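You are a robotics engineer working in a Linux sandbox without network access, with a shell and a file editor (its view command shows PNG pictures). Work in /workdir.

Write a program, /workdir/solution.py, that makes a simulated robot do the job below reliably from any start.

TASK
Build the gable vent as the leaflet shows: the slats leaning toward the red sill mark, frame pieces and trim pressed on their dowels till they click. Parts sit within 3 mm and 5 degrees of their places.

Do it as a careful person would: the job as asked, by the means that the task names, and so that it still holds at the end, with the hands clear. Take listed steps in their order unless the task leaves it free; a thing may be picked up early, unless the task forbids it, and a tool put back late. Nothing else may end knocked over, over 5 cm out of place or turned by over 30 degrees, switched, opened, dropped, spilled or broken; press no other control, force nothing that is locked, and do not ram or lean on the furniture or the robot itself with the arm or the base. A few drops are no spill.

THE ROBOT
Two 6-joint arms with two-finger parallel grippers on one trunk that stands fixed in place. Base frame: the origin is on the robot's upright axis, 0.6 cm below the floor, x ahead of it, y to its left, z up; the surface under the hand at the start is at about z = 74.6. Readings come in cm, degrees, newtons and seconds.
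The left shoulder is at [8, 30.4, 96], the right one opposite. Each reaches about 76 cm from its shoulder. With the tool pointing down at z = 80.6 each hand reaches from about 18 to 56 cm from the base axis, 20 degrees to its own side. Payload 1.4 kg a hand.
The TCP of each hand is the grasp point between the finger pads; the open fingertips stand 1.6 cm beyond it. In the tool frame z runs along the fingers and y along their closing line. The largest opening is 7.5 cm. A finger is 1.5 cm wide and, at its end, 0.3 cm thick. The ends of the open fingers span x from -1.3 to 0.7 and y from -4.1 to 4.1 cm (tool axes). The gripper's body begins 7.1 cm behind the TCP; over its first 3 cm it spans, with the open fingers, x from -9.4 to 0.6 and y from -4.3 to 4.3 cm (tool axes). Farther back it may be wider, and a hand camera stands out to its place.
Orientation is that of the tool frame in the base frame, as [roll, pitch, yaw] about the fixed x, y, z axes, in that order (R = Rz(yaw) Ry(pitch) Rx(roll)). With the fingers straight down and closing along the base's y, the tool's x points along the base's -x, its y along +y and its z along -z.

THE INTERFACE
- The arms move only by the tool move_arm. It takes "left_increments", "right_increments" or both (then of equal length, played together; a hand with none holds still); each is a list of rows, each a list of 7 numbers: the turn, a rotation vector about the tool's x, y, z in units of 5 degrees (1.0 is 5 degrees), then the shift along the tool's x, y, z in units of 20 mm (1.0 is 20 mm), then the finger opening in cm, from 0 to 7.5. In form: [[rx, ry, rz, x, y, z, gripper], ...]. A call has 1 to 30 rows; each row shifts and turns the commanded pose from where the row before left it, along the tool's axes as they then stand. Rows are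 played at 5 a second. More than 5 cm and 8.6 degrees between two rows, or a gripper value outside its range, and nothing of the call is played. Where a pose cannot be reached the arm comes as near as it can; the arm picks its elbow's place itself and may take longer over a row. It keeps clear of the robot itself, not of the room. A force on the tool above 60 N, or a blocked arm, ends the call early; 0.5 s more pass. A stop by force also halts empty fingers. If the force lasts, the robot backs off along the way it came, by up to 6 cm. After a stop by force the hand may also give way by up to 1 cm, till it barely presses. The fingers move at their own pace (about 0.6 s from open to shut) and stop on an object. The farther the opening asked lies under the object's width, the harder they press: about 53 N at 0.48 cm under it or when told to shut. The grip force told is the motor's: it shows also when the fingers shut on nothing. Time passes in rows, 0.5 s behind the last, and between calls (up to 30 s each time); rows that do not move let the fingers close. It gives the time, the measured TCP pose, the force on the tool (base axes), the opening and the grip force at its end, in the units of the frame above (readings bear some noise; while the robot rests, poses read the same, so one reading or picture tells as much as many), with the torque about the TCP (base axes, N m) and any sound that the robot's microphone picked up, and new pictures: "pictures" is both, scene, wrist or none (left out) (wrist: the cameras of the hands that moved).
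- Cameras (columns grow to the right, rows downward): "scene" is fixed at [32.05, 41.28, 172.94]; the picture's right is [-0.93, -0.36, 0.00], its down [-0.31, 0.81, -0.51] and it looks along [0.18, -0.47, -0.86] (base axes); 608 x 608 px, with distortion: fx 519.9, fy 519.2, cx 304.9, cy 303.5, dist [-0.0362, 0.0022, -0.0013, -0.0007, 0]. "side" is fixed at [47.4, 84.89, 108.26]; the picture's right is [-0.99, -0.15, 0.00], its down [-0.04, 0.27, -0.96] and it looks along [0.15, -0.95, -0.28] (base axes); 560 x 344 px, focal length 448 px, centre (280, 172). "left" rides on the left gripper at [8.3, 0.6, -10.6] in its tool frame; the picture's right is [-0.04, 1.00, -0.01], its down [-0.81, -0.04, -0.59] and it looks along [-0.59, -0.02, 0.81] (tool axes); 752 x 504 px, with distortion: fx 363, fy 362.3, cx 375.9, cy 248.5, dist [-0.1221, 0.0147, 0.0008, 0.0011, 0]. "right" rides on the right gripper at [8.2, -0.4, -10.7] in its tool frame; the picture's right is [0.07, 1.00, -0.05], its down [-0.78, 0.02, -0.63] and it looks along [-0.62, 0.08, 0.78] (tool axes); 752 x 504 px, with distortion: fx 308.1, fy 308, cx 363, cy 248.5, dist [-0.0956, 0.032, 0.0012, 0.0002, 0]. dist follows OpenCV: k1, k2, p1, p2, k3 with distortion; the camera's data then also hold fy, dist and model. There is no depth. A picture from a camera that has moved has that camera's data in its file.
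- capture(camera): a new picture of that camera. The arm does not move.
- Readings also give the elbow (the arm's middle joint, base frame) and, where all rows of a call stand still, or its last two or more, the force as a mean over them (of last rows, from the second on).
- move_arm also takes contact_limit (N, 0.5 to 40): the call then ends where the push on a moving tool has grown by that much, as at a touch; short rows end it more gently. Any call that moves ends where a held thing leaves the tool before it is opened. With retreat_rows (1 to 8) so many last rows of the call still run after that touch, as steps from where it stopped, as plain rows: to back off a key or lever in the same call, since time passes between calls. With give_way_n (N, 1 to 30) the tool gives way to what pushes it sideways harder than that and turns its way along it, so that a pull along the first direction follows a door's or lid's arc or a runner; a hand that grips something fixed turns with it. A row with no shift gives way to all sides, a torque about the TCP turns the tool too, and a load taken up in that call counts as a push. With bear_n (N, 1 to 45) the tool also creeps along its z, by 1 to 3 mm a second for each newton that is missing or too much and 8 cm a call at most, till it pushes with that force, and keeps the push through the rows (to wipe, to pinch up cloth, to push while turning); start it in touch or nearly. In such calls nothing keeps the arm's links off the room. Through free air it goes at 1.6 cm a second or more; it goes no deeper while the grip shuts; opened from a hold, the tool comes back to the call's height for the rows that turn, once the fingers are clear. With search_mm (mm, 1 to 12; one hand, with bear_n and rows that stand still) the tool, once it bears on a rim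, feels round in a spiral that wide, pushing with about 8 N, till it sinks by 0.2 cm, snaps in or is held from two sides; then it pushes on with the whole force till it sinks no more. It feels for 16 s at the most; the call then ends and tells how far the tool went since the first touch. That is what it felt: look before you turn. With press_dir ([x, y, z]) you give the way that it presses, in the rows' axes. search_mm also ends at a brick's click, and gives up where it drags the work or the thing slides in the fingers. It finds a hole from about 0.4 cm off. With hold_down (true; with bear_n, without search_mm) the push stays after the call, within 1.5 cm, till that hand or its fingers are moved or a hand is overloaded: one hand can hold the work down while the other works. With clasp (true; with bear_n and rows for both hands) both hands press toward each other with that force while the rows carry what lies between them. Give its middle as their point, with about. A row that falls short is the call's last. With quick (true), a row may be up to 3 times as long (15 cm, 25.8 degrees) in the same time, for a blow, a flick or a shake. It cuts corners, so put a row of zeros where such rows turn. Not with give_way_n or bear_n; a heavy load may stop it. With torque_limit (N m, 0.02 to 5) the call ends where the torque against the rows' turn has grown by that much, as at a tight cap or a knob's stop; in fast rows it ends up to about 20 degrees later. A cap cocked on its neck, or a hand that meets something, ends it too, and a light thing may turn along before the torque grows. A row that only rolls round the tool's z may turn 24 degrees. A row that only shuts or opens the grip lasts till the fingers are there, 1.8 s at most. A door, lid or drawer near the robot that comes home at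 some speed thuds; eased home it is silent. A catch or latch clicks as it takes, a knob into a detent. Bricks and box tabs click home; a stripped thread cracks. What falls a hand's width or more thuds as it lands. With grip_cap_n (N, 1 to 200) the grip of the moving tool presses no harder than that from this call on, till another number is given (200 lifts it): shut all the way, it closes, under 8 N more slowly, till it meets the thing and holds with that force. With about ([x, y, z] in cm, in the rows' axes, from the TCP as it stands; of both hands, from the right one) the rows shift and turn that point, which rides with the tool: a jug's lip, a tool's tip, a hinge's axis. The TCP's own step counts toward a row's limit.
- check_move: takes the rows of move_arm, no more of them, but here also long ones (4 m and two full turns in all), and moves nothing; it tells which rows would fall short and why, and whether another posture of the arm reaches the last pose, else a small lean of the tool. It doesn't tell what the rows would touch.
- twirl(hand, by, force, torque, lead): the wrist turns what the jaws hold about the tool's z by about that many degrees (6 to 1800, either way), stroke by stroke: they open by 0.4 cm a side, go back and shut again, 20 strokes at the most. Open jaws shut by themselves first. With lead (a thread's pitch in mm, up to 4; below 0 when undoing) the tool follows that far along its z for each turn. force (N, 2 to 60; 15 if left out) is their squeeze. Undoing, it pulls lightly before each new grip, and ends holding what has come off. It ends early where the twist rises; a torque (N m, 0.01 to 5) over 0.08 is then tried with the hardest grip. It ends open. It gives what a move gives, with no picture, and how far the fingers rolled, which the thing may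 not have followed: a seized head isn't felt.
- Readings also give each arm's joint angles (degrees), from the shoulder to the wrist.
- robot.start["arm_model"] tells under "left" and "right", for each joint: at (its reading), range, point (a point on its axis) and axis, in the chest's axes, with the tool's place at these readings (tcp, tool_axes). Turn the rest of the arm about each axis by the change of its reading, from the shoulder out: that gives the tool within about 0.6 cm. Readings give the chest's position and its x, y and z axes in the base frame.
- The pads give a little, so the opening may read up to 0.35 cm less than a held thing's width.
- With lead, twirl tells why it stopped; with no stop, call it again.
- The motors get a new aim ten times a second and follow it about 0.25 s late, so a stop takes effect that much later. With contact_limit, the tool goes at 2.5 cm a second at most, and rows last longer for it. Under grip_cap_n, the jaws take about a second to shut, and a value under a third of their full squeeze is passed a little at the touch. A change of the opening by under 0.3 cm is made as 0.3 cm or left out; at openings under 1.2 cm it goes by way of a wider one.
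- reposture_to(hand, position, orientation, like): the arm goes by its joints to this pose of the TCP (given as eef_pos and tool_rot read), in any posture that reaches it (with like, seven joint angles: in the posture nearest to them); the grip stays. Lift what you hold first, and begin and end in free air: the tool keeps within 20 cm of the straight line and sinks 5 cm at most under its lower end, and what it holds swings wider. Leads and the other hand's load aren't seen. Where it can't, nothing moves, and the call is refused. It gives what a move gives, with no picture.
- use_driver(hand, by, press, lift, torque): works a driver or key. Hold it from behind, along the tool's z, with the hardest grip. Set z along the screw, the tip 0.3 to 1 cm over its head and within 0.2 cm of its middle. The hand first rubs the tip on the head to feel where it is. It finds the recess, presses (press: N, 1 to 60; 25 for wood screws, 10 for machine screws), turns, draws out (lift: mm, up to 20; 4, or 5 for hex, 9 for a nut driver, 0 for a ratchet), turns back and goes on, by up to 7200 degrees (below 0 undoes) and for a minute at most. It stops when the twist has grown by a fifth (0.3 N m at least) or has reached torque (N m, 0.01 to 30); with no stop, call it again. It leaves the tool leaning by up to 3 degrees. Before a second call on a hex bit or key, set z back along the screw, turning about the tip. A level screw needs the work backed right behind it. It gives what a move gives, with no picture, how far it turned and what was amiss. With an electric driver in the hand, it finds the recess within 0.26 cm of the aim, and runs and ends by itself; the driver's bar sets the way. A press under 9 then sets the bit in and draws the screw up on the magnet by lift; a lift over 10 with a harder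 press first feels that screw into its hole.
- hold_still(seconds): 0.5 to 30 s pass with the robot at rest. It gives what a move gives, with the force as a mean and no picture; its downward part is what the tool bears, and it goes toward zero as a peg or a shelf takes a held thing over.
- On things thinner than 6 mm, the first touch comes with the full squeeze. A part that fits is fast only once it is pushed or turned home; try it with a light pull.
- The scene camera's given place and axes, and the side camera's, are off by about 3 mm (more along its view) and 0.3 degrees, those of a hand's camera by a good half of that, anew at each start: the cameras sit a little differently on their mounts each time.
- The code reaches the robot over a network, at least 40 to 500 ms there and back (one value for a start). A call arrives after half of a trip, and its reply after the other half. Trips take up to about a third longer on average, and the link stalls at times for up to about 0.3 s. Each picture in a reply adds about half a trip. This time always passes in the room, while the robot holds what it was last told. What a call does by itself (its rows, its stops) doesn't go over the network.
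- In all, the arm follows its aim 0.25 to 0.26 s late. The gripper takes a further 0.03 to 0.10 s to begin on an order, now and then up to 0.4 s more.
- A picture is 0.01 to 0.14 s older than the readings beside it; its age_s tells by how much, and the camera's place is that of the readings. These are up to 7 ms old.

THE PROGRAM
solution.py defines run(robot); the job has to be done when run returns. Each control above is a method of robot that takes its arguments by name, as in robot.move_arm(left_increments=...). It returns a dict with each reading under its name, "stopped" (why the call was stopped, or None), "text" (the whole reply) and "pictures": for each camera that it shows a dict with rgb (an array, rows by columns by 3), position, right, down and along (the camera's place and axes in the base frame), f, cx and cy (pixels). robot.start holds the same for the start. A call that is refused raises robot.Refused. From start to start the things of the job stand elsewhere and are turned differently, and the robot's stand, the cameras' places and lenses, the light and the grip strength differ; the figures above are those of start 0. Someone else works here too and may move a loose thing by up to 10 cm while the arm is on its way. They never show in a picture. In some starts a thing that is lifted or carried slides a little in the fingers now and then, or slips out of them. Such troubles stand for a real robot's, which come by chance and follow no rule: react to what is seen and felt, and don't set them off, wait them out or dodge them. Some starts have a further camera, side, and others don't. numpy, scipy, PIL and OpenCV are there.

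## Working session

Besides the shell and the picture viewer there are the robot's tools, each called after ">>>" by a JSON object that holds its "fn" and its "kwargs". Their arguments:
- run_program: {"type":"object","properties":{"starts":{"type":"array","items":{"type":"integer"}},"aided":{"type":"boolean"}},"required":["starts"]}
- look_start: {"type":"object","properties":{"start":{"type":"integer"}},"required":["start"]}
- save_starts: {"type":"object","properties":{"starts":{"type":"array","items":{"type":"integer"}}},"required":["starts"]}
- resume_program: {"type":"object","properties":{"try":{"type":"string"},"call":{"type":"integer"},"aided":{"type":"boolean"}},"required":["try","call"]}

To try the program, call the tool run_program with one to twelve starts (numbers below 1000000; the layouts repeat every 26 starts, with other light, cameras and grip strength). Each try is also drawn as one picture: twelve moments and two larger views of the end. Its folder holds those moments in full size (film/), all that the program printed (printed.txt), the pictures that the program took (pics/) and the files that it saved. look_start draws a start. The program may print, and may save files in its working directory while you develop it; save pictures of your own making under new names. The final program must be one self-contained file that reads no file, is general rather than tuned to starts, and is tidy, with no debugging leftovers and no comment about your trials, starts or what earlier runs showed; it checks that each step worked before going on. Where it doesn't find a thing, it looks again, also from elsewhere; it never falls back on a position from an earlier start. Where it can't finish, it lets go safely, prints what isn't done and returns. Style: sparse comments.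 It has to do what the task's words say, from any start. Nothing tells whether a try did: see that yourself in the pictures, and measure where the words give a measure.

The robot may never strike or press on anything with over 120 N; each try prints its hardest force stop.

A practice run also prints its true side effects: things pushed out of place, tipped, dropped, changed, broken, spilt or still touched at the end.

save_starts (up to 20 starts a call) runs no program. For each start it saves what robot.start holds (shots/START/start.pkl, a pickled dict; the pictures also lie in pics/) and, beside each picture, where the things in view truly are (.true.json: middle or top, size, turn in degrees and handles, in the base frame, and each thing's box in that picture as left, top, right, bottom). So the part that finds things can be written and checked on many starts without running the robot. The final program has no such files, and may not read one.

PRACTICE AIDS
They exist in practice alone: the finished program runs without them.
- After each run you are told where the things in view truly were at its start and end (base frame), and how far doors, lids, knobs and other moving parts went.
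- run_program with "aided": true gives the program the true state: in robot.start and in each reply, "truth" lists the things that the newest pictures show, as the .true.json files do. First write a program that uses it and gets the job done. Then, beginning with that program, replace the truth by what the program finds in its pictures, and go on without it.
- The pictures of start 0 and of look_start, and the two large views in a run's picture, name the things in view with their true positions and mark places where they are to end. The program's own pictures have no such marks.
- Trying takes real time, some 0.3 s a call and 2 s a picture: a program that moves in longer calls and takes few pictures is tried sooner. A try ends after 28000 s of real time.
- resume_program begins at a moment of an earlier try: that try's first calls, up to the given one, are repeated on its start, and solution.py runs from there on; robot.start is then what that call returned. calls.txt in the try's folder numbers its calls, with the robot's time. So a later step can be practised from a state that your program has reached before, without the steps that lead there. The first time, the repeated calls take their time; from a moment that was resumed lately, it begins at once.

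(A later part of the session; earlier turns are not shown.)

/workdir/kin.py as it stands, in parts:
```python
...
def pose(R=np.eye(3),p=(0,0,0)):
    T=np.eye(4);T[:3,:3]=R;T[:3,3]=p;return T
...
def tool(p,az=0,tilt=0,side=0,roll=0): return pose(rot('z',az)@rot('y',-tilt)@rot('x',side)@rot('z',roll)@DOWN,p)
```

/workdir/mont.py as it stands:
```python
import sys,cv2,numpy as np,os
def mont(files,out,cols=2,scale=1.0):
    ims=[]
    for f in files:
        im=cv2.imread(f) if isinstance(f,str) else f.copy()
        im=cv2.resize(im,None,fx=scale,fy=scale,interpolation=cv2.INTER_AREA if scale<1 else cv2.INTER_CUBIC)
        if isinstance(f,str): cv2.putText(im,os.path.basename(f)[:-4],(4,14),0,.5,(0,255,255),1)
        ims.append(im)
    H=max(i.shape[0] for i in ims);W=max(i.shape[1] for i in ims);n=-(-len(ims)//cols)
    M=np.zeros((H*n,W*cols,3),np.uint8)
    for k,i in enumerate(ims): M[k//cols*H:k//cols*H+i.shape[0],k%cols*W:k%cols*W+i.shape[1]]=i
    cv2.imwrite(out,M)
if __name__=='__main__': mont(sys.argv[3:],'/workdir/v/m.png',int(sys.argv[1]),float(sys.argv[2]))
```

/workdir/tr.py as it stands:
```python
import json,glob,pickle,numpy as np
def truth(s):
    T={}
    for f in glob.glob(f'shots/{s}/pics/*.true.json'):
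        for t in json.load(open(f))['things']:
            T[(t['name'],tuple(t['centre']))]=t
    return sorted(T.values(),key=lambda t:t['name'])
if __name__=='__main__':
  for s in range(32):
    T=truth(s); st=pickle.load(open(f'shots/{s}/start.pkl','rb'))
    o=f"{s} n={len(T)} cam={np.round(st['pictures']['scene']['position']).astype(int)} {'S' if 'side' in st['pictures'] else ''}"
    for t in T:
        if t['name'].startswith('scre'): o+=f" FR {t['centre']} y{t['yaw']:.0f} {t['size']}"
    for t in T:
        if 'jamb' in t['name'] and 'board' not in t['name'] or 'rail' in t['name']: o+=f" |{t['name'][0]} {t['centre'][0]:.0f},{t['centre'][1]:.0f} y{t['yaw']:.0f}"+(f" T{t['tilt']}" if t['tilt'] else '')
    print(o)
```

View /workdir/v/m.png

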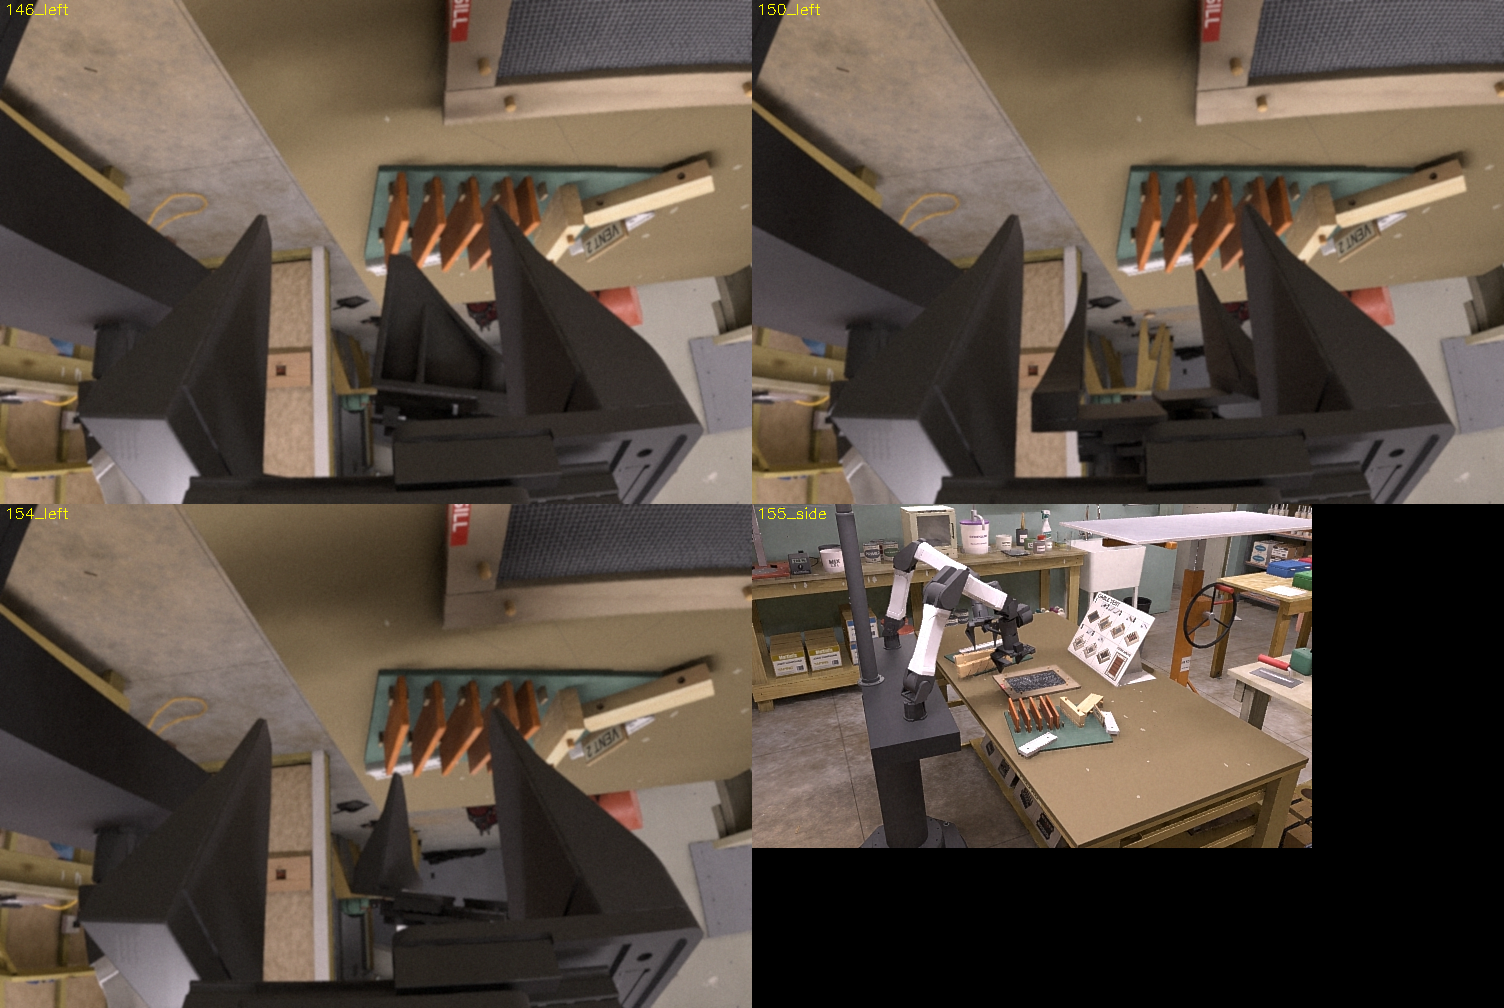

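```bash
mkdir -p /workdir/src && cd /workdir
cat > src/a_geometry.py <<'E'
"""Builds the gable vent: jambs, rails, slats, long trims, short trims. Units: cm, degrees, newtons."""
import itertools

import cv2
import numpy as np
from scipy.optimize import least_squares
from scipy.spatial.transform import Rotation

# ---------------------------------------------------------------- geometry

X, Y, Z = np.eye(3)
SIDE = {"left": 1, "right": -1}
OTHER = {"left": "right", "right": "left"}


def shift(p):
    p = np.asarray(p, float)
    T = np.tile(np.eye(4), p.shape[:-1] + (1, 1))
    T[..., :3, 3] = p
    return T


def turn(axis, angle):
    a = np.radians(np.asarray(angle, float))
    i, j = {"x": (1, 2), "y": (2, 0), "z": (0, 1)}[axis]
    T = np.tile(np.eye(4), a.shape + (1, 1))
    T[..., i, i] = T[..., j, j] = np.cos(a)
    T[..., j, i] = np.sin(a)
    T[..., i, j] = -np.sin(a)
    return T


def inv(T):
    out = np.array(T)
    out[..., :3, :3] = np.swapaxes(T[..., :3, :3], -1, -2)
    out[..., :3, 3] = -np.einsum("...ji,...j->...i", T[..., :3, :3], T[..., :3, 3])
    return out


def apply(T, points):
    if T.ndim == 2:
        return np.asarray(points, float) @ T[:3, :3].T + T[:3, 3]
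    return points @ np.swapaxes(T[..., :3, :3], -1, -2) + T[..., None, :3, 3]


def norm(v):
    return np.linalg.norm(v, axis=-1)


def unit(v):
    return v / (norm(v)[..., None] + 1e-12)


def twist(d, pivot=(0, 0, 0)):
    """Motion by a rotation vector d[:3] about the pivot and a shift d[3:6]."""
    T = np.eye(4)
    T[:3, :3] = Rotation.from_rotvec(d[:3], degrees=True).as_matrix()
    T[:3, 3] = np.asarray(d[3:6]) + pivot - T[:3, :3] @ pivot
    return T


def between(A, B):
    """The twist about A's origin that takes pose A to pose B."""
    w = Rotation.from_matrix(B[..., :3, :3] @ np.swapaxes(A[..., :3, :3], -1, -2)).as_rotvec(degrees=True)
    return np.concatenate([w, B[..., :3, 3] - A[..., :3, 3]], -1)


def apart(A, B):
    d = between(A, B)
    return norm(d[..., 3:]), norm(d[..., :3])


def line(A, B, cm=2.0, degrees=7.0):
    d = between(A, B)
    n = int(max(1, np.ceil(norm(d[3:]) / cm), np.ceil(norm(d[:3]) / degrees)))
    return np.array([twist(d * k / n, A[:3, 3]) @ A for k in range(1, n + 1)])


def spread(degrees, cm, axes=None):
    """Square root of a twist's covariance, from its deviations along the axes of a pose."""
    S = np.diag(np.r_[np.ones(3) * degrees, np.ones(3) * cm])
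    return S if axes is None else np.kron(np.eye(2), axes[:3, :3]) @ S


def grid(*ranges):
    return np.array(list(itertools.product(*ranges)), float)


def heading(v):
    return np.degrees(np.arctan2(v[..., 1], v[..., 0]))


def wrap(angle):
    return (angle + 180) % 360 - 180


# ---------------------------------------------------------------- arm kinematics

DOWN = turn("y", 180)
UPPER_ARM, FOREARM, WRIST, TOOL = 26.4, (24.5, 0, 6.0), 7.4, (-4.4, 0, -16.63)
JOINT_LOW = np.array([-100, -60, -68, -178, -88, -118.0])
JOINT_HIGH = np.array([100, 118, 85, -2, 88, 118.0])


def shoulder(side):
    return np.array([6.0, 30.0 * SIDE[side], 96.0])


def links(side, q):
    """Poses of the six joints and the tool."""
    q = np.asarray(q, float)
    steps = [shoulder(side), (2, 0, 0), (0, 0, UPPER_ARM), FOREARM, (0, 0, -WRIST), (0, 0, 0)]
    T, out = np.eye(4), []
    for k, (step, axis) in enumerate(zip(steps, "zyyyxz")):
        T = T @ shift(step) @ turn(axis, q[..., k])
        out.append(T)
    return out + [T @ shift(TOOL) @ DOWN]


def forward(side, q):
    return links(side, q)[-1]


def inverse(side, T):
    R = (T @ DOWN)[..., :3, :3]
    w = T[..., :3, 3] - R @ np.array(TOOL) - shoulder(side)
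    swing = heading(w)
    R = turn("z", -swing)[..., :3, :3] @ R
    pitch = np.arctan2(R[..., 0, 2], R[..., 2, 2])
    lean = -np.arcsin(np.clip(R[..., 1, 2], -1, 1))
    roll = np.arctan2(R[..., 1, 0], R[..., 1, 1])
    out, up = norm(w[..., :2]) - 2 + WRIST * np.sin(pitch), w[..., 2] + WRIST * np.cos(pitch)
    a, b, d = UPPER_ARM, norm(FOREARM), np.hypot(out, up)
    bend = np.arccos(np.clip((d * d - a * a - b * b) / (2 * a * b), -1, 1)) - np.maximum(d - a - b, 0) / 10
    lift = np.arctan2(out, up) - np.arccos(np.clip((d * d + a * a - b * b) / (2 * a * d), -1, 1))
    elbow = bend - np.arctan2(FOREARM[0], FOREARM[2])
    return np.stack([swing, *np.degrees([lift, elbow, pitch - lift - elbow, lean, roll])], -1)


def slack(q):
    """Degrees left to the nearest joint limit; below zero the pose is out of reach."""
    return np.minimum(q - JOINT_LOW, JOINT_HIGH - q).min(-1)


E
cat > src/b_shapes.py <<'E'
# ---------------------------------------------------------------- part models

D = dict(fw=11.0, fl=14.0, ft=1.1, ww=6.9, wl=10.75, wd=0.75, pr=0.37, ph=1.02, pc=0.11,
         jx=8.28, jy=9.4, rx=4.35, ry=11.68, mw=2.35, m0=12.8, m1=13.8,
         jt=1.11, jl=12.6, jh=4.62, sd=0.55, jo=0.28, ty=9.4, pitch=3.97, sw=0.52, s0=0.1, lean=35.0,
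         f0=0.25, f1=0.12, rl=6.85, rt=0.925, tx=4.35,
         al=7.37, at=0.37, ah=2.51, tw=1.86, th=1.48, tb=0.2, tbw=0.37, ll=13.52, sl=6.38, hr=0.39, lo=0.0, so=0.0,
         bw=12.6, bl=14.9, bt=0.75, gx=0.0, gy=14.5, gw=5.0, gt=0.25, gh=4.65)


class Shape:
    """Boxes that a thing fills, and the edges, dowels and holes that show in pictures."""

    def __init__(self, material, half, flips=()):
        self.material, self.half = material, np.array(half, float)
        self.flips = [np.eye(4)] + [turn(axis, 180) for axis in flips]
        self.boxes, self.dowels, self.holes, self.samples = [], [], [], []

    def edge(self, a, b, face=(0, 0, 0), other_face=(0, 0, 0), weight=1.0):
        a, b = np.array(a, float), np.array(b, float)
        length = norm(b - a)
        n = max(1, int(length / 0.2501))
        for t in (np.arange(n) + 0.5) / n:
            self.samples.append([*(a + t * (b - a)), *((b - a) / n), *face, *other_face, weight,
                                 min(t, 1 - t) * length])

    def box(self, centre, half, skip=lambda middle: False):
        centre, half = np.array(centre, float), np.array(half, float)
        self.boxes.append([centre, half])
        for k, s, t in itertools.product(range(3), (-1, 1), (-1, 1)):
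            along, u, v = np.roll(np.eye(3), -k, 0)
            middle = s * u + t * v
            if not skip(middle):
                self.edge(centre + (middle - along) * half, centre + (middle + along) * half, -s * u, -t * v)

    def hole(self, centre):
        self.holes.append(centre)
        for a in np.radians(np.arange(0, 360, 30)):
            out = np.array([np.cos(a), np.sin(a), 0])
            self.samples.append([*(centre + D['hr'] * out), *(np.cross(Z, out) * 0.2), *out, 0, 0, 0, 2.5, 0.08])

    def scaled(self, size):
        s = np.array(self.samples)
        self.points, self.steps, self.faces = s[:, :3] * size, s[:, 3:6] * size, s[:, 6:12].reshape(-1, 2, 3)
        self.weights, self.room = s[:, 12], s[:, 13] * size
        self.half, self.boxes = self.half * size, np.array(self.boxes) * size
        self.dowels, self.holes = (np.reshape(p, (-1, 3)) * size for p in (self.dowels, self.holes))
        a = np.radians(np.arange(0, 360, 15))
        rings = [(D['pr'], 0), (D['pr'], D['ph'] - D['pc']), (D['pr'] - D['pc'], D['ph'])]
        self.dowel_rings = size * np.array([np.c_[r * np.cos(a), r * np.sin(a), 0 * a + z] for r, z in rings])
        pin = size * np.array([D['pr'], D['pr'], D['ph'] / 2])
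        self.solids = np.array([*self.boxes, *([p + pin * Z, pin] for p in self.dowels)])
        return self


def frame_shape():
    w, l, t, ww, wl = D['fw'], D['fl'], D['ft'] / 2, D['ww'], D['wl']
    s = Shape("frame", (w, l, t))
    s.box((0, 0, 0), s.half)
    s.boxes = [[(0, 0, -D['wd'] / 2), (ww, wl, t - D['wd'] / 2)]]
    for k in (-1, 1):
        s.boxes += [[(k * (w + ww) / 2, 0, 0), ((w - ww) / 2, l, t)], [(0, k * (l + wl) / 2, 0), (ww, (l - wl) / 2, t)]]
        for a, b, out in (((k * ww, -wl), (k * ww, wl), k * X), ((-ww, k * wl), (ww, k * wl), k * Y)):
            s.edge((*a, t), (*b, t), out)
            s.edge((*a, t - D['wd']), (*b, t - D['wd']), weight=0.3)
        for j in (-1, 1):
            s.dowels += [(k * D['jx'], j * D['jy'], t), (j * D['rx'], k * D['ry'], t)]
        s.edge((k * D['mw'], -D['m0'], t), (k * D['mw'], -D['m1'], t), k * X, weight=2)
    s.edge((-D['mw'], -D['m0'], t), (D['mw'], -D['m0'], t), Y, weight=2)
    return s


def jamb_shape(inward):
    t, l, h = D['jt'], D['jl'], D['jh'] / 2
    s = Shape("pine", (t, l, h))
    s.box((0, 0, 0), s.half, skip=lambda m: m[0] == inward and m[2] != 0)
    x, floor, slope, back = inward * t, inward * (t - D['sd']), np.tan(np.radians(D['lean'])), -inward * X
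    top, bottom = [-l], [-l]
    for y in D['s0'] + D['pitch'] * np.arange(-2, 3):
        for k, flare in ((-1, D['f0']), (1, D['f1'])):
            wall = y + k * D['sw']
            top.append(wall - h * slope + k * flare)
            bottom.append(wall + h * slope)
            s.edge((x, bottom[-1], -h), (x, wall - (h - 0.8) * slope, h - 0.8), k * Y)
            s.edge((x, top[-1], h), (floor, top[-1], h), k * Y)
        s.edge((floor, top[-2], h), (floor, top[-1], h), back)
    for ends, z in ((top + [l], h), (bottom + [l], -h)):
        for a, b in zip(ends[::2], ends[1::2]):
            s.edge((x, a, z), (x, b, z), back, -np.sign(z) * Z)
    for k in (-1, 1):
        s.dowels.append((-inward * D['jo'], k * D['ty'], h))
        s.hole((-inward * D['jo'], k * D['jy'], -h))
    return s


def rail_shape():
    s = Shape("pine", (D['rt'], D['rl'], D['jh'] / 2), "z")
    s.box((0, 0, 0), s.half)
    for k in (-1, 1):
        s.dowels.append((0, k * D['tx'], s.half[2]))
        s.hole((0, k * D['rx'], -s.half[2]))
    return s


def slat_shape():
    s = Shape("cedar", (D['at'], D['al'], D['ah']), "xyz")
    s.box((0, 0, 0), s.half)
    return s


def trim_shape(l, hole, off):
    w, h, bead, inner = D['tw'], D['th'] / 2, D['tb'], D['tw'] - D['tbw']
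    s = Shape("white", (w, l, h), "z")
    s.box((0, 0, -bead / 2), (w, l, h - bead / 2), skip=lambda m: m[2] == 1)
    for k in (-1, 1):
        s.boxes.append([(k * (w + inner) / 2, 0, h - bead / 2), ((w - inner) / 2, l, bead / 2)])
        s.edge((k * w, -l, h), (k * w, l, h), -k * X, -Z)
        s.edge((-inner, k * l, h - bead), (inner, k * l, h - bead), -k * Y, -Z)
        s.hole((off, k * hole, -h))
        s.hole((off, k * hole, h - bead))
    return s


def board_shape():
    s = Shape("green", (D['bw'], D['bl'], D['bt'] / 2))
    s.box((0, 0, 0), s.half)
    return s


def sign_shape():
    s = Shape("pine", (D['gw'], D['gt'], (D['gh'] - D['bt']) / 2))
    s.box((0, 0, 0), s.half)
    return s


def make_shapes(size):
    """A part's x runs across it, its y along it and its z up; its origin is its middle."""
    shapes = {"frame": frame_shape(), "left jamb": jamb_shape(1), "right jamb": jamb_shape(-1), "rail": rail_shape(),
              "slat": slat_shape(), "long trim": trim_shape(D['ll'], D['ty'], D['lo']),
              "short trim": trim_shape(D['sl'], D['tx'], D['so']), "board": board_shape(), "sign": sign_shape()}
    return {kind: shape.scaled(size) for kind, shape in shapes.items()}


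class Thing:
    def __init__(self, kind, shape, pose):
        self.kind, self.shape, self.pose = kind, shape, pose

    @property
    def middle(self):
        return self.pose[:3, 3]

    def at(self, pose):
        return Thing(self.kind, self.shape, pose)


E
cat > src/c_vision.py <<'E'
# ---------------------------------------------------------------- pictures

OPPONENT = np.array([[0.3, 0.5, 0.2], [1.1, -1.1, 0], [0.45, 0.45, -0.9]], np.float32)


def lookup(image, uv):
    """Bilinear samples of an image at any array of pixel positions."""
    flat = np.asarray(uv, np.float32).reshape(-1, 2)
    padded = np.zeros((len(flat) // 512 * 512 + 512, 2), np.float32)
    padded[:len(flat)] = flat
    out = cv2.remap(image, padded.reshape(-1, 512, 2), None, cv2.INTER_LINEAR, borderMode=cv2.BORDER_REPLICATE)
    return out.reshape(len(padded), -1)[:len(flat)].reshape(np.shape(uv)[:-1] + image.shape[2:])


class View:
    """A picture with its camera; `blocked` marks the pixels that the robot covers."""

    def __init__(self, picture):
        self.rgb = np.ascontiguousarray(picture["rgb"], np.uint8)
        self.size = np.array(self.rgb.shape[1::-1])
        self.focal = np.array([picture["f"], picture.get("fy", picture["f"])])
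        self.centre = np.array([picture["cx"], picture["cy"]])
        self.dist = np.array(picture.get("dist", np.zeros(5)), float)
        self.pose = shift(picture["position"])
        self.pose[:3, :3] = Rotation.from_matrix(np.transpose([picture[k] for k in ("right", "down", "along")])).as_matrix()
        self.widest = 1.3 * norm(self.size / 2 / self.focal)
        self.blocked = np.zeros(self.rgb.shape[:2], np.uint8)
        self.smooth = cv2.GaussianBlur(self.rgb.astype(np.float32), (0, 0), 0.7)
        colour = self.smooth @ OPPONENT.T
        self.light = cv2.GaussianBlur(colour[..., 0], (0, 0), 3) + 40
        self.slopes = [cv2.Scharr(colour, cv2.CV_32F, *d, scale=1 / 32) for d in ((1, 0), (0, 1))]
        self.grain = np.percentile(norm(self.slopes[0][::3, ::3]), 35)

    @property
    def eye(self):
        return self.pose[:3, 3]

    def project(self, points):
        p = (points - self.eye) @ self.pose[:3, :3]
        depth = np.maximum(p[..., 2], 1e-2)
        x, y = p[..., 0] / depth, p[..., 1] / depth
        k1, k2, p1, p2, k3 = self.dist
        near = x * x + y * y < self.widest ** 2
        r = np.where(near, x * x + y * y, self.widest ** 2)
        gain = 1 + r * (k1 + r * (k2 + r * k3))
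        u = x * gain + near * (2 * p1 * x * y + p2 * (r + 2 * x * x))
        v = y * gain + near * (2 * p2 * x * y + p1 * (r + 2 * y * y))
        return np.clip(np.stack([u, v], -1) * self.focal + self.centre, -4000, 4000)

    def free(self, uv, border=3):
        inside = ((uv > border) & (uv < self.size - 1 - border)).all(-1)
        px = np.clip(np.rint(uv).astype(int), 0, self.size - 1)
        return inside & (self.blocked[px[..., 1], px[..., 0]] == 0)

    def sees(self, points, things):
        seen = self.free(self.project(points))
        for thing in things:
            back = inv(thing.pose)
            eye, index = apply(back, self.eye), np.flatnonzero(seen)
            rays = apply(back, points[index]) - eye
            near = norm(np.cross(unit(rays), eye)) < norm(thing.shape.half)
            index, rays = index[near], rays[near] + 1e-9
            for centre, half in thing.shape.boxes:
                a, b = (centre - half + 0.012 - eye) / rays, (centre + half - 0.012 - eye) / rays
                enter, leave = np.minimum(a, b).max(1), np.maximum(a, b).min(1)
                seen[index[(enter < leave) & (enter < 1) & (leave > 0)]] = False
        return seen

    def likeness(self, material, uv):
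        return np.ones(uv.shape[:-1])


def outline(view, thing, others, spacing):
    """Visible edge samples: place, picture normal, weight, half length in pixels, which sides show the thing."""
    shape, R = thing.shape, thing.pose[:3, :3]
    points = apply(thing.pose, shape.points)
    uv = view.project(points)
    run = view.project(points + shape.steps @ R.T) - uv
    share = np.minimum(norm(run) * np.maximum(shape.weights, 1) / spacing, 1) * view.free(uv)
    index = np.flatnonzero(np.diff(np.floor(np.r_[0, np.cumsum(share)] + 0.5)))
    index = index[view.sees(points[index], [thing, *others])]
    points, uv, run = points[index], uv[index], run[index]
    normal = unit(run[:, ::-1] * (1, -1))
    inward = np.einsum("nfk,nk->nf", view.project(points[:, None] + shape.faces[index] @ R.T * 0.5) - uv[:, None], normal)
    sides = np.stack([(inward < -0.8).any(1), (inward > 0.8).any(1)], 1)
    reach = np.minimum(shape.room[index] * norm(run) / norm(shape.steps[index]) * 0.7, 4)
    found = [(points, normal, np.minimum(shape.weights[index], 1), reach, sides, index)]
    for k, foot in enumerate(shape.dowels):
        rings = apply(thing.pose, foot + shape.dowel_rings)
        across = 2 * shape.dowel_rings[0, 0, 0] * view.focal[0] / norm(rings[0, 0] - view.eye)
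        if across < 5 or not view.sees(rings.mean(1)[1:], [thing, *others]).all():
            continue
        flat = view.project(rings)
        up = np.radians(heading(flat[2].mean(0) - flat[0].mean(0)))
        a = up + np.radians([90, 270, 90, 270, 0, 180, 45, 135, 225, 315][:10 if across > 12 else 6])
        normal = np.c_[np.cos(a), np.sin(a)]
        best = (flat.reshape(-1, 2) @ normal.T).argmax(0)
        points = rings.reshape(-1, 3)[best]
        k4 = best[:4] % rings.shape[1]
        points[:4] = rings[0, k4] + (rings[1, k4] - rings[0, k4]) * np.array([0.3, 0.3, 0.7, 0.7])[:, None]
        keep = view.sees(points, [thing, *others])
        n = keep.sum()
        found.append((points[keep], normal[keep], np.ones(n), np.full(n, across / 10), np.zeros((n, 2), bool),
                      -1 - (k * 72 + best[keep])))
    return [np.concatenate(column) for column in zip(*found)]


class Edges:
    """The picture's edges near a model's outline: per sample, a few offsets along the normal with their strengths."""

    def __init__(self, views, things, others, pivot, root, spacing, widest):
        rows = []
        for view, thing in itertools.product(views, things):
            rest = [t for t in (*things, *others) if t is not thing]
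            points, normal, weight, reach, sides, index = outline(view, thing, rest, spacing)
            if not len(points):
                continue
            uv = view.project(points)
            slope = np.einsum("nak,nk->na", view.project(points[:, None] + 0.01 * np.eye(3)) - uv[:, None], normal) * 100
            arm = points - pivot
            jacobian = np.c_[np.radians(np.cross(arm, slope)), slope, (arm * slope).sum(1)][:, :len(root)]
            span = int(np.clip(2.5 * np.percentile(norm(jacobian @ root), 90) + 3, 4, widest))
            offset, strength = self.search(view, thing.shape.material, uv, normal, reach, sides, span)
            rows.append((jacobian, weight, offset, strength, points, index, slope))
        self.count = sum(len(r[0]) for r in rows)
        if self.count:
            self.jacobian, self.weight, self.offset, self.strength, self.points, self.index, self.slope = map(np.concatenate, zip(*rows))

    @staticmethod
    def search(view, material, uv, normal, reach, sides, span, keep=7):
        tangent = normal[:, ::-1] * (1, -1)
        steps = np.arange(-span - 1, span + 2)
        spots = uv[:, None] + steps[:, None] * normal[:, None]
        taps = spots + (np.linspace(-1, 1, 3)[:, None, None] * reach[:, None] * tangent)[:, :, None]
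        gx, gy = (lookup(g, taps).mean(0) for g in view.slopes)
        across, along = (norm(gx * d[:, 0, None, None] + gy * d[:, 1, None, None]) for d in (normal, tangent))
        before, here, after = across[:, :-2], across[:, 1:-1], across[:, 2:]
        clear = np.maximum(here - 1.2 * along[:, 1:-1] - 0.6 * view.grain, 0) * ((here > before) & (here >= after))
        clear = clear / (clear + 0.012 * lookup(view.light, spots[:, 1:-1]))
        offset = steps[1:-1] + np.clip(0.5 * (after - before) / np.maximum(2 * here - before - after, 1e-6), -0.5, 0.5)
        for side, k in zip(sides.T, (-2, 2)):
            like = view.likeness(material, spots[side, 1:-1] + k * normal[side, None])
            clear[side] *= 0.15 + 0.85 * like
        best = np.argsort(-clear, 1)[:, :keep]
        return np.take_along_axis(offset, best, 1), np.take_along_axis(clear, best, 1)

    def match(self, moved, blur):
        return self.strength * np.exp(-0.5 * ((self.offset - moved[:, None]) / blur) ** 2)

    def score(self, moved, blur):
        return self.weight @ self.match(moved, blur).max(1)

    def explore(self, J, home, count):
        """Good starting points among many random draws from the prior."""
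        draws = np.random.default_rng(0).normal(size=(count, J.shape[1])) * np.linspace(0.3, 1.4, count)[:, None] + home
        blur = np.clip(np.median(norm(J)) / 3, 1.2, 4)
        steps = np.arange(-45, 46)
        table = (self.strength[:, :, None] * np.exp(-0.5 * ((self.offset[:, :, None] - steps) / blur) ** 2)).max(1)
        cells = np.clip(np.rint(draws @ J.T).astype(int) + 45, 0, 90)
        scores = table[np.arange(len(J)), cells] @ self.weight - ((draws - home) ** 2).sum(1) / 2
        return draws[np.argsort(-scores)[:8]], blur

    def descend(self, J, home, u, blurs):
        for blur in blurs:
            match = self.match(J @ u, blur)
            total = match.sum(1)
            aim = (match * self.offset).sum(1) / (total + 1e-9)
            w = self.weight * total / (total + 0.15) / max(blur, 0.8) ** 2
            u = np.linalg.solve((J.T * w) @ J + np.eye(len(u)), (J.T * w) @ aim + home)
        return self.score(J @ u, 1.0) - ((u - home) ** 2).sum() / 2, u, w


class Fit:
    """Moves things as one body, within the prior `root`, till their outlines meet the pictures' edges.

    motion: what was found; quality: the share of the outline that is met; info: its inverse covariance.
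    A seventh row in `root` lets the size vary too."""

    def __init__(self, views, things, others, root, pivot=None, spacing=7, draws=1500, rounds=3):
        pivot = things[0].middle if pivot is None else pivot
        u = np.zeros(root.shape[1])
        self.motion, self.quality, self.count, self.info = np.eye(4), 0.0, 0, np.zeros((len(root),) * 2)
        for k in range(rounds):
            moved = [t.at(self.motion @ t.pose) for t in things]
            edges = Edges(views, moved, others, apply(self.motion, pivot), root, spacing * (1.5 if k == 0 else 1),
                          (40, 7, 4)[min(k, 2)] if len(root) == 6 else 40)
            if edges.count < 8:
                self.quality = 0.0
                break
            J = edges.jacobian @ root
            edges.offset = edges.offset - (edges.jacobian[:, 6:] @ (root @ u)[6:])[:, None]
            starts, blurs = [0 * u], [2, 1.5, 1, 0.8, 0.7] if k < 2 else [0.8, 0.7, 0.6]
            if k == 0 and draws:
                more, blur = edges.explore(J, -u, draws)
                starts, blurs = starts + list(more), np.geomspace(1.5 * blur, 1, 8)
            _, step, w = max((edges.descend(J, -u, start, blurs) for start in starts), key=lambda r: r[0])
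            u = u + step
            self.motion = twist(root @ u, pivot)
            self.count = edges.weight.sum()
            self.quality = edges.score(J @ step, 1.0) / self.count
            self.info = (edges.jacobian.T * w) @ edges.jacobian
            self.edges, self.moved = edges, J @ step
        self.change, self.surprise = root @ u, norm(u)
        self.pose = self.motion @ things[0].pose


E
cat > build.py <<'E'
import glob,sys
src=''.join(open(f).read() for f in sorted(glob.glob('/workdir/src/*.py')))
open('/workdir/lib.py','w').write(src)
if len(sys.argv)>1:
    open('/workdir/solution.py','w').write(src.rstrip()+'\n' if sys.argv[1]=='final' else src+open(sys.argv[1]).read())
E
cat > dv.py <<'E'
import os;os.environ['OPENBLAS_NUM_THREADS']='1'
import json,pickle,glob,time
from lib import *
from mont import mont
np.set_printoptions(precision=2,suppress=True,linewidth=170)
def pic(f):
    c=json.load(open(f+'.json'));c['rgb']=cv2.imread(f+'.png')[...,::-1].copy();return c
def load(f): return View(pic(f))
def draw(v,things,others=(),k=1,crop=False,sp=5,mask=True):
    im=v.rgb[...,::-1].copy()
    if mask: im[v.blocked>0]=im[v.blocked>0]//2+np.uint8([70,0,0])
    im=cv2.resize(im,None,fx=k,fy=k,interpolation=cv2.INTER_CUBIC);al=[]
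    for i,t in enumerate(things):
        uv=(v.project(outline(v,t,[o for o in (*things,*others) if o is not t],sp/k)[0])+.5)*k-.5;al+=list(uv)
        col={'left jamb':(255,0,0),'right jamb':(0,0,255),'rail':(255,0,255),'slat':(0,255,0),'frame':(255,255,0),'board':(0,255,255),'sign':(0,255,255)}.get(t.kind,(255,100,0))
        for p in uv: cv2.circle(im,tuple(np.rint(p*16).astype(int)),12,col,-1,cv2.LINE_AA,4)
    if crop and al:
        a=np.maximum(np.min(al,0)-20,0).astype(int);b=(np.max(al,0)+20).astype(int);im=im[a[1]:b[1],a[0]:b[0]]
    return im
NAMES={'screened back frame':'frame','cedar slat':'slat','frame rail':'rail','slat board':'board','jamb board':'board'}
def from_truth(T,s=None):
    if s is None: s=[t for t in T if t['name'][:3]=='scr'][0]['size'][1]/28
    S=make_shapes(s);out=[]
    for t in T:
        k=NAMES.get(t['name'],t['name'])
        if k not in S: continue
        P=shift(t['centre'])@turn('z',t['yaw']+(90 if k in('rail','slat','short trim') else 0))
        if t['tilt']<45:
            if k in('frame','rail','left jamb','right jamb'): P=P@shift((0,0,-.51*s))
            if k=='board': P=P@shift((0,0,-1.95*s))
        th=Thing(k,S[k],P);th.tilt=t['tilt'];out.append(th)
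    return out,s
E
python3 build.py; python3 -c "
from dv import *
from tr import truth
W,s=from_truth(truth(0));F=[t for t in W if t.kind=='frame'][0]
ims=[]
for n in ['095_right','098_right','090_left','083_left']:
    v=load('runs/004_start0/pics/'+n);v.blocked[300:]=1
    th=[t for t in W if t.tilt==0 and t.kind!='board']
    t0=time.time();f=Fit([v],th,[],spread(2.5,.5),v.eye+v.pose[:3,2]*13,draws=4000)
    print(n,f.change,f.quality,f.count,time.time()-t0)
    v.pose=inv(f.motion)@v.pose;ims.append(draw(v,W))
mont(ims,'v/m.png')
"
```

```text
095_right [-1.24 -1.4   0.43  0.23  0.6   0.27] 0.6051770190726339 925.9 0.1954638957977295
098_right [-1.29 -1.23 -0.15  0.21  0.76  0.34] 0.5542230232645908 673.2 0.15099740028381348
090_left [ 3.17  1.29 -3.16  0.85  0.2  -0.69] 0.6420725922391751 800.3 0.1667804718017578
083_left [ 1.8   2.58 -3.24  0.44 -0.09 -0.53] 0.6379050494314802 813.0 0.1215360164642334
```

View /workdir/v/m.png

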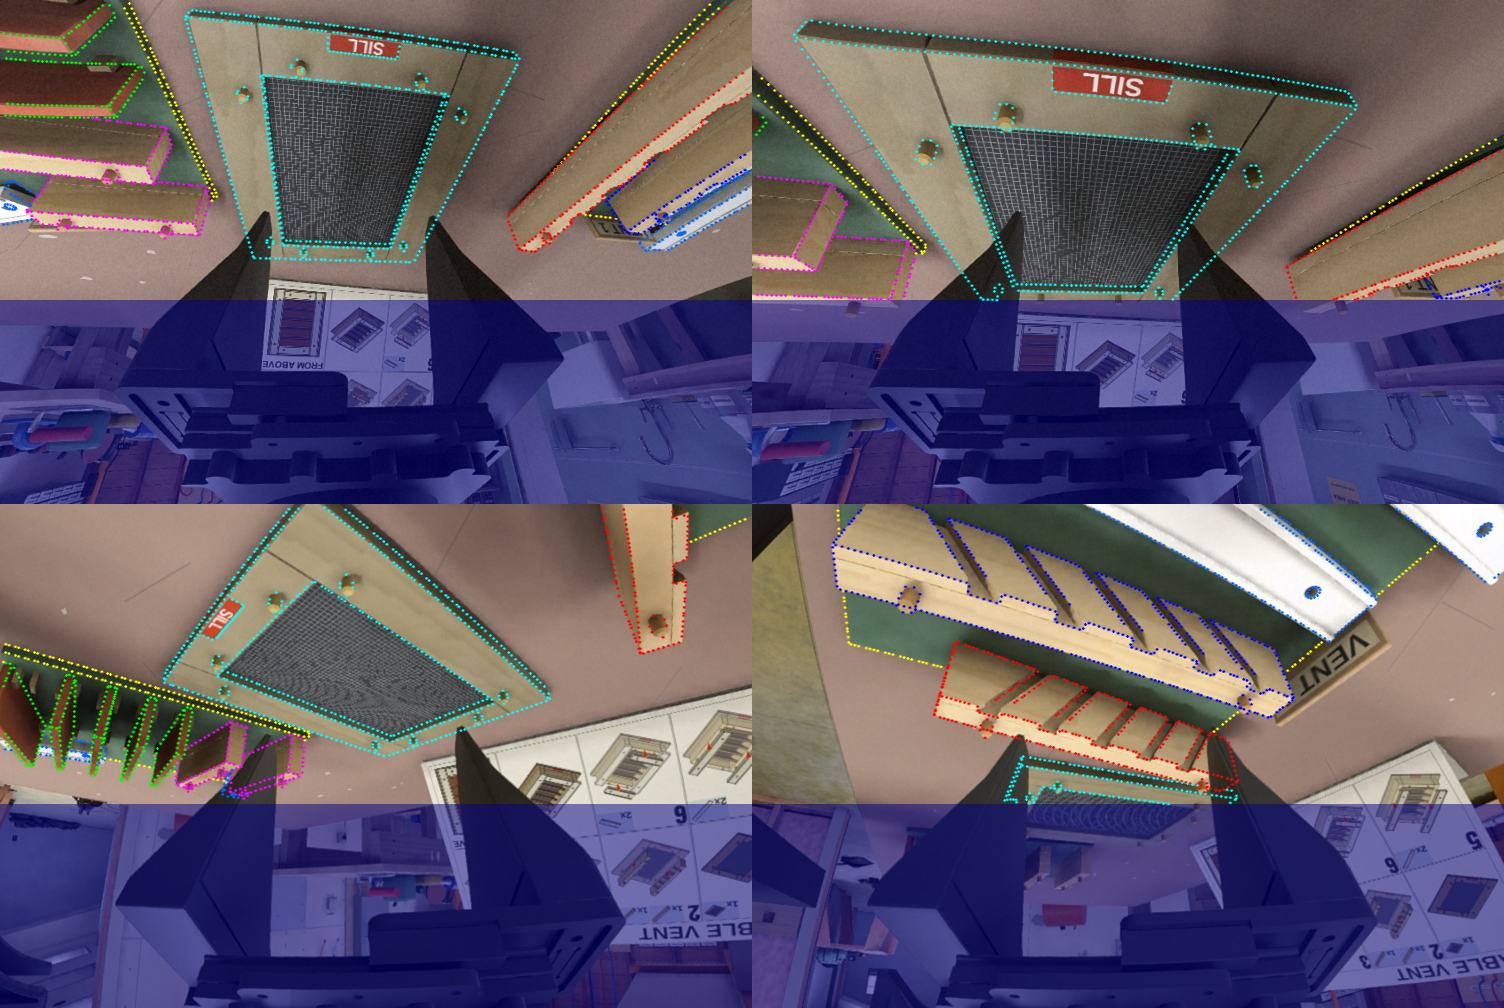

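```bash
cd /workdir && cat > t_data.py <<'E'
import pickle
def read(r,h):
    T=shift(r[h+'_eef_pos']);T[:3,:3]=Rotation.from_euler('xyz',r[h+'_tool_rot'],degrees=True).as_matrix();return T
def plan_views(h,view,mount,points,n,seed=0):
    rng=np.random.default_rng(seed)
    N=6000
    T=shift(rng.uniform((25,-15,90),(60,55,112),(N,3))*[1,SIDE[h],1])@turn('z',rng.uniform(-150,150,N))@turn('y',rng.uniform(-45,25,N))@turn('x',rng.uniform(-40,40,N))@DOWN
    q=inverse(h,T);C=T@mount;ok=(slack(q)>5)&(C[:,0,3]>22);q,C=q[ok],C[ok]
    P=apply(inv(C),points);view.pose=np.eye(4);uv=view.project(P)
    vis=view.free(uv)&(uv[...,1]<view.project(np.array([0,0,1.6]))[1]+np.maximum(0,abs(uv[...,0]-376)-130)*.7)
    d=C[:,None,:3,3]-points;fac=unit(np.array([[-1,0,1.5],[0,1,1.5],[0,-1,1.5],[1,0,1.5]]))
    g=(vis/norm(d))[...,None]*np.maximum(unit(d)@fac.T,0)**2
    ch=[]
    for it in range(3*n):
        if len(ch)==n: ch.pop(0)
        have=g[ch].max(0) if ch else 0*g[0]
        ch.append(np.sqrt(np.maximum(g,have)).sum((1,2)).argmax())
    return q[sorted(ch,key=lambda k:q[k,5])]
def run(robot):
    r=robot.start;aim={h:read(r,h) for h in SIDE};log=[]
    def go(h,q):
        nonlocal r
        q0=inverse(h,aim[h])
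        for n in range(1,200):
            P=forward(h,np.linspace(q0,q,n+1));a,b=apart(P[:-1],P[1:])
            if a.max()<4.5 and b.max()<8: break
        S=inv(P[:-1])@P[1:];rows=np.c_[Rotation.from_matrix(S[:,:3,:3]).as_rotvec(degrees=True)/5,S[:,:3,3]/2,np.full(n,7.5)].tolist()+[[0]*6+[7.5]]
        for i in range(0,len(rows),30):
            r=robot.move_arm(**{h+'_increments':rows[i:i+30]})
            for k in r:
                if 'reach' in k or k=='stopped' and r[k]: print(k,r[k])
        aim[h]=P[-1]
    def cap(c):
        p=robot.capture(camera=c);log.append((c,p['pictures'][c],{k:v for k,v in r.items() if k not in('pictures','truth')},p['truth']))
    for c in r['pictures']: log.append((c,r['pictures'][c],{k:v for k,v in r.items() if k not in('pictures','truth')},r['truth']))
    park={h:np.array([SIDE[h]*20,-35,20,-45,0,0]) for h in SIDE}
    for h in SIDE: go(h,park[h])
    cap('scene')
    for h in SIDE:
        v=View(robot.start['pictures'][h]);mount=inv(read(robot.start,h))@v.pose
        for q in plan_views(h,v,mount,grid(range(26,72,5),np.arange(-6,54,5)*SIDE[h]-4,[77]),5):
            go(h,q);cap(h)
        go(h,park[h])
    if abs(robot.start['left_eef_pos'][0]-31.14)<.01:
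        go('left',inverse('left',shift((38,12,99))@turn('z',-90)@turn('y',-55)@DOWN))
        for az,p in [(0,(38,-6,81)),(90,(38,-8,81)),(-70,(40,-3,81))]:
            go('right',inverse('right',shift(p)@turn('z',az)@shift((0,0,4))@DOWN));cap('left')
    pickle.dump(log,open('data.pkl','wb'))
E
python3 build.py t_data.py; python3 -c "
from solution import *
np.set_printoptions(precision=0,suppress=True)
st=pickle.load(open('shots/0/start.pkl','rb'))
for h in SIDE:
    v=View(st['pictures'][h]);m=inv(read(st,h))@v.pose
    for q in plan_views(h,v,m,grid(range(26,72,5),np.arange(-6,54,5)*SIDE[h]-4,[77]),5): print(q,forward(h,q)[:3,3],(forward(h,q)@m)[:3,3])
print(forward('left',[20,-35,20,-45,0,0])[:3,3],(forward('left',[20,-35,20,-45,0,0])@m)[:3,3])
"
```

```text
[   0.   41.  -26.  -12.   14. -107.] [51. 38. 93.] [ 54.  43. 105.]
[-14.  38. -23. -26.   7. -64.] [52. 25. 93.] [ 49.  32. 104.]
[-66.  35. -14. -40.  28. -43.] [34. -8. 94.] [ 31.   1. 104.]
[-25.   9.  21. -35.  -3.  18.] [31. 16. 91.] [ 22.  19. 101.]
[-21.  48. -34. -29.  -7. 107.] [55.  5. 92.] [ 51.  -1. 103.]
[   9.   57.  -51.  -11.   18. -108.] [ 56. -13.  92.] [ 57.  -8. 105.]
[ -22.   44.  -40.  -17.   23. -100.] [ 57. -39.  99.] [ 57. -35. 112.]
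[ 28.  12.  17. -30.  -7. -35.] [ 31. -16.  91.] [ 22. -14. 101.]
[-27.  35. -10. -12.  10.   6.] [ 36. -42.  91.] [ 29. -43. 103.]
[ -9.  39. -19. -15. -15. 112.] [ 47. -45.  91.] [ 51. -50. 103.]
[ 32.  39. 114.] [ 19.  35. 112.]
```

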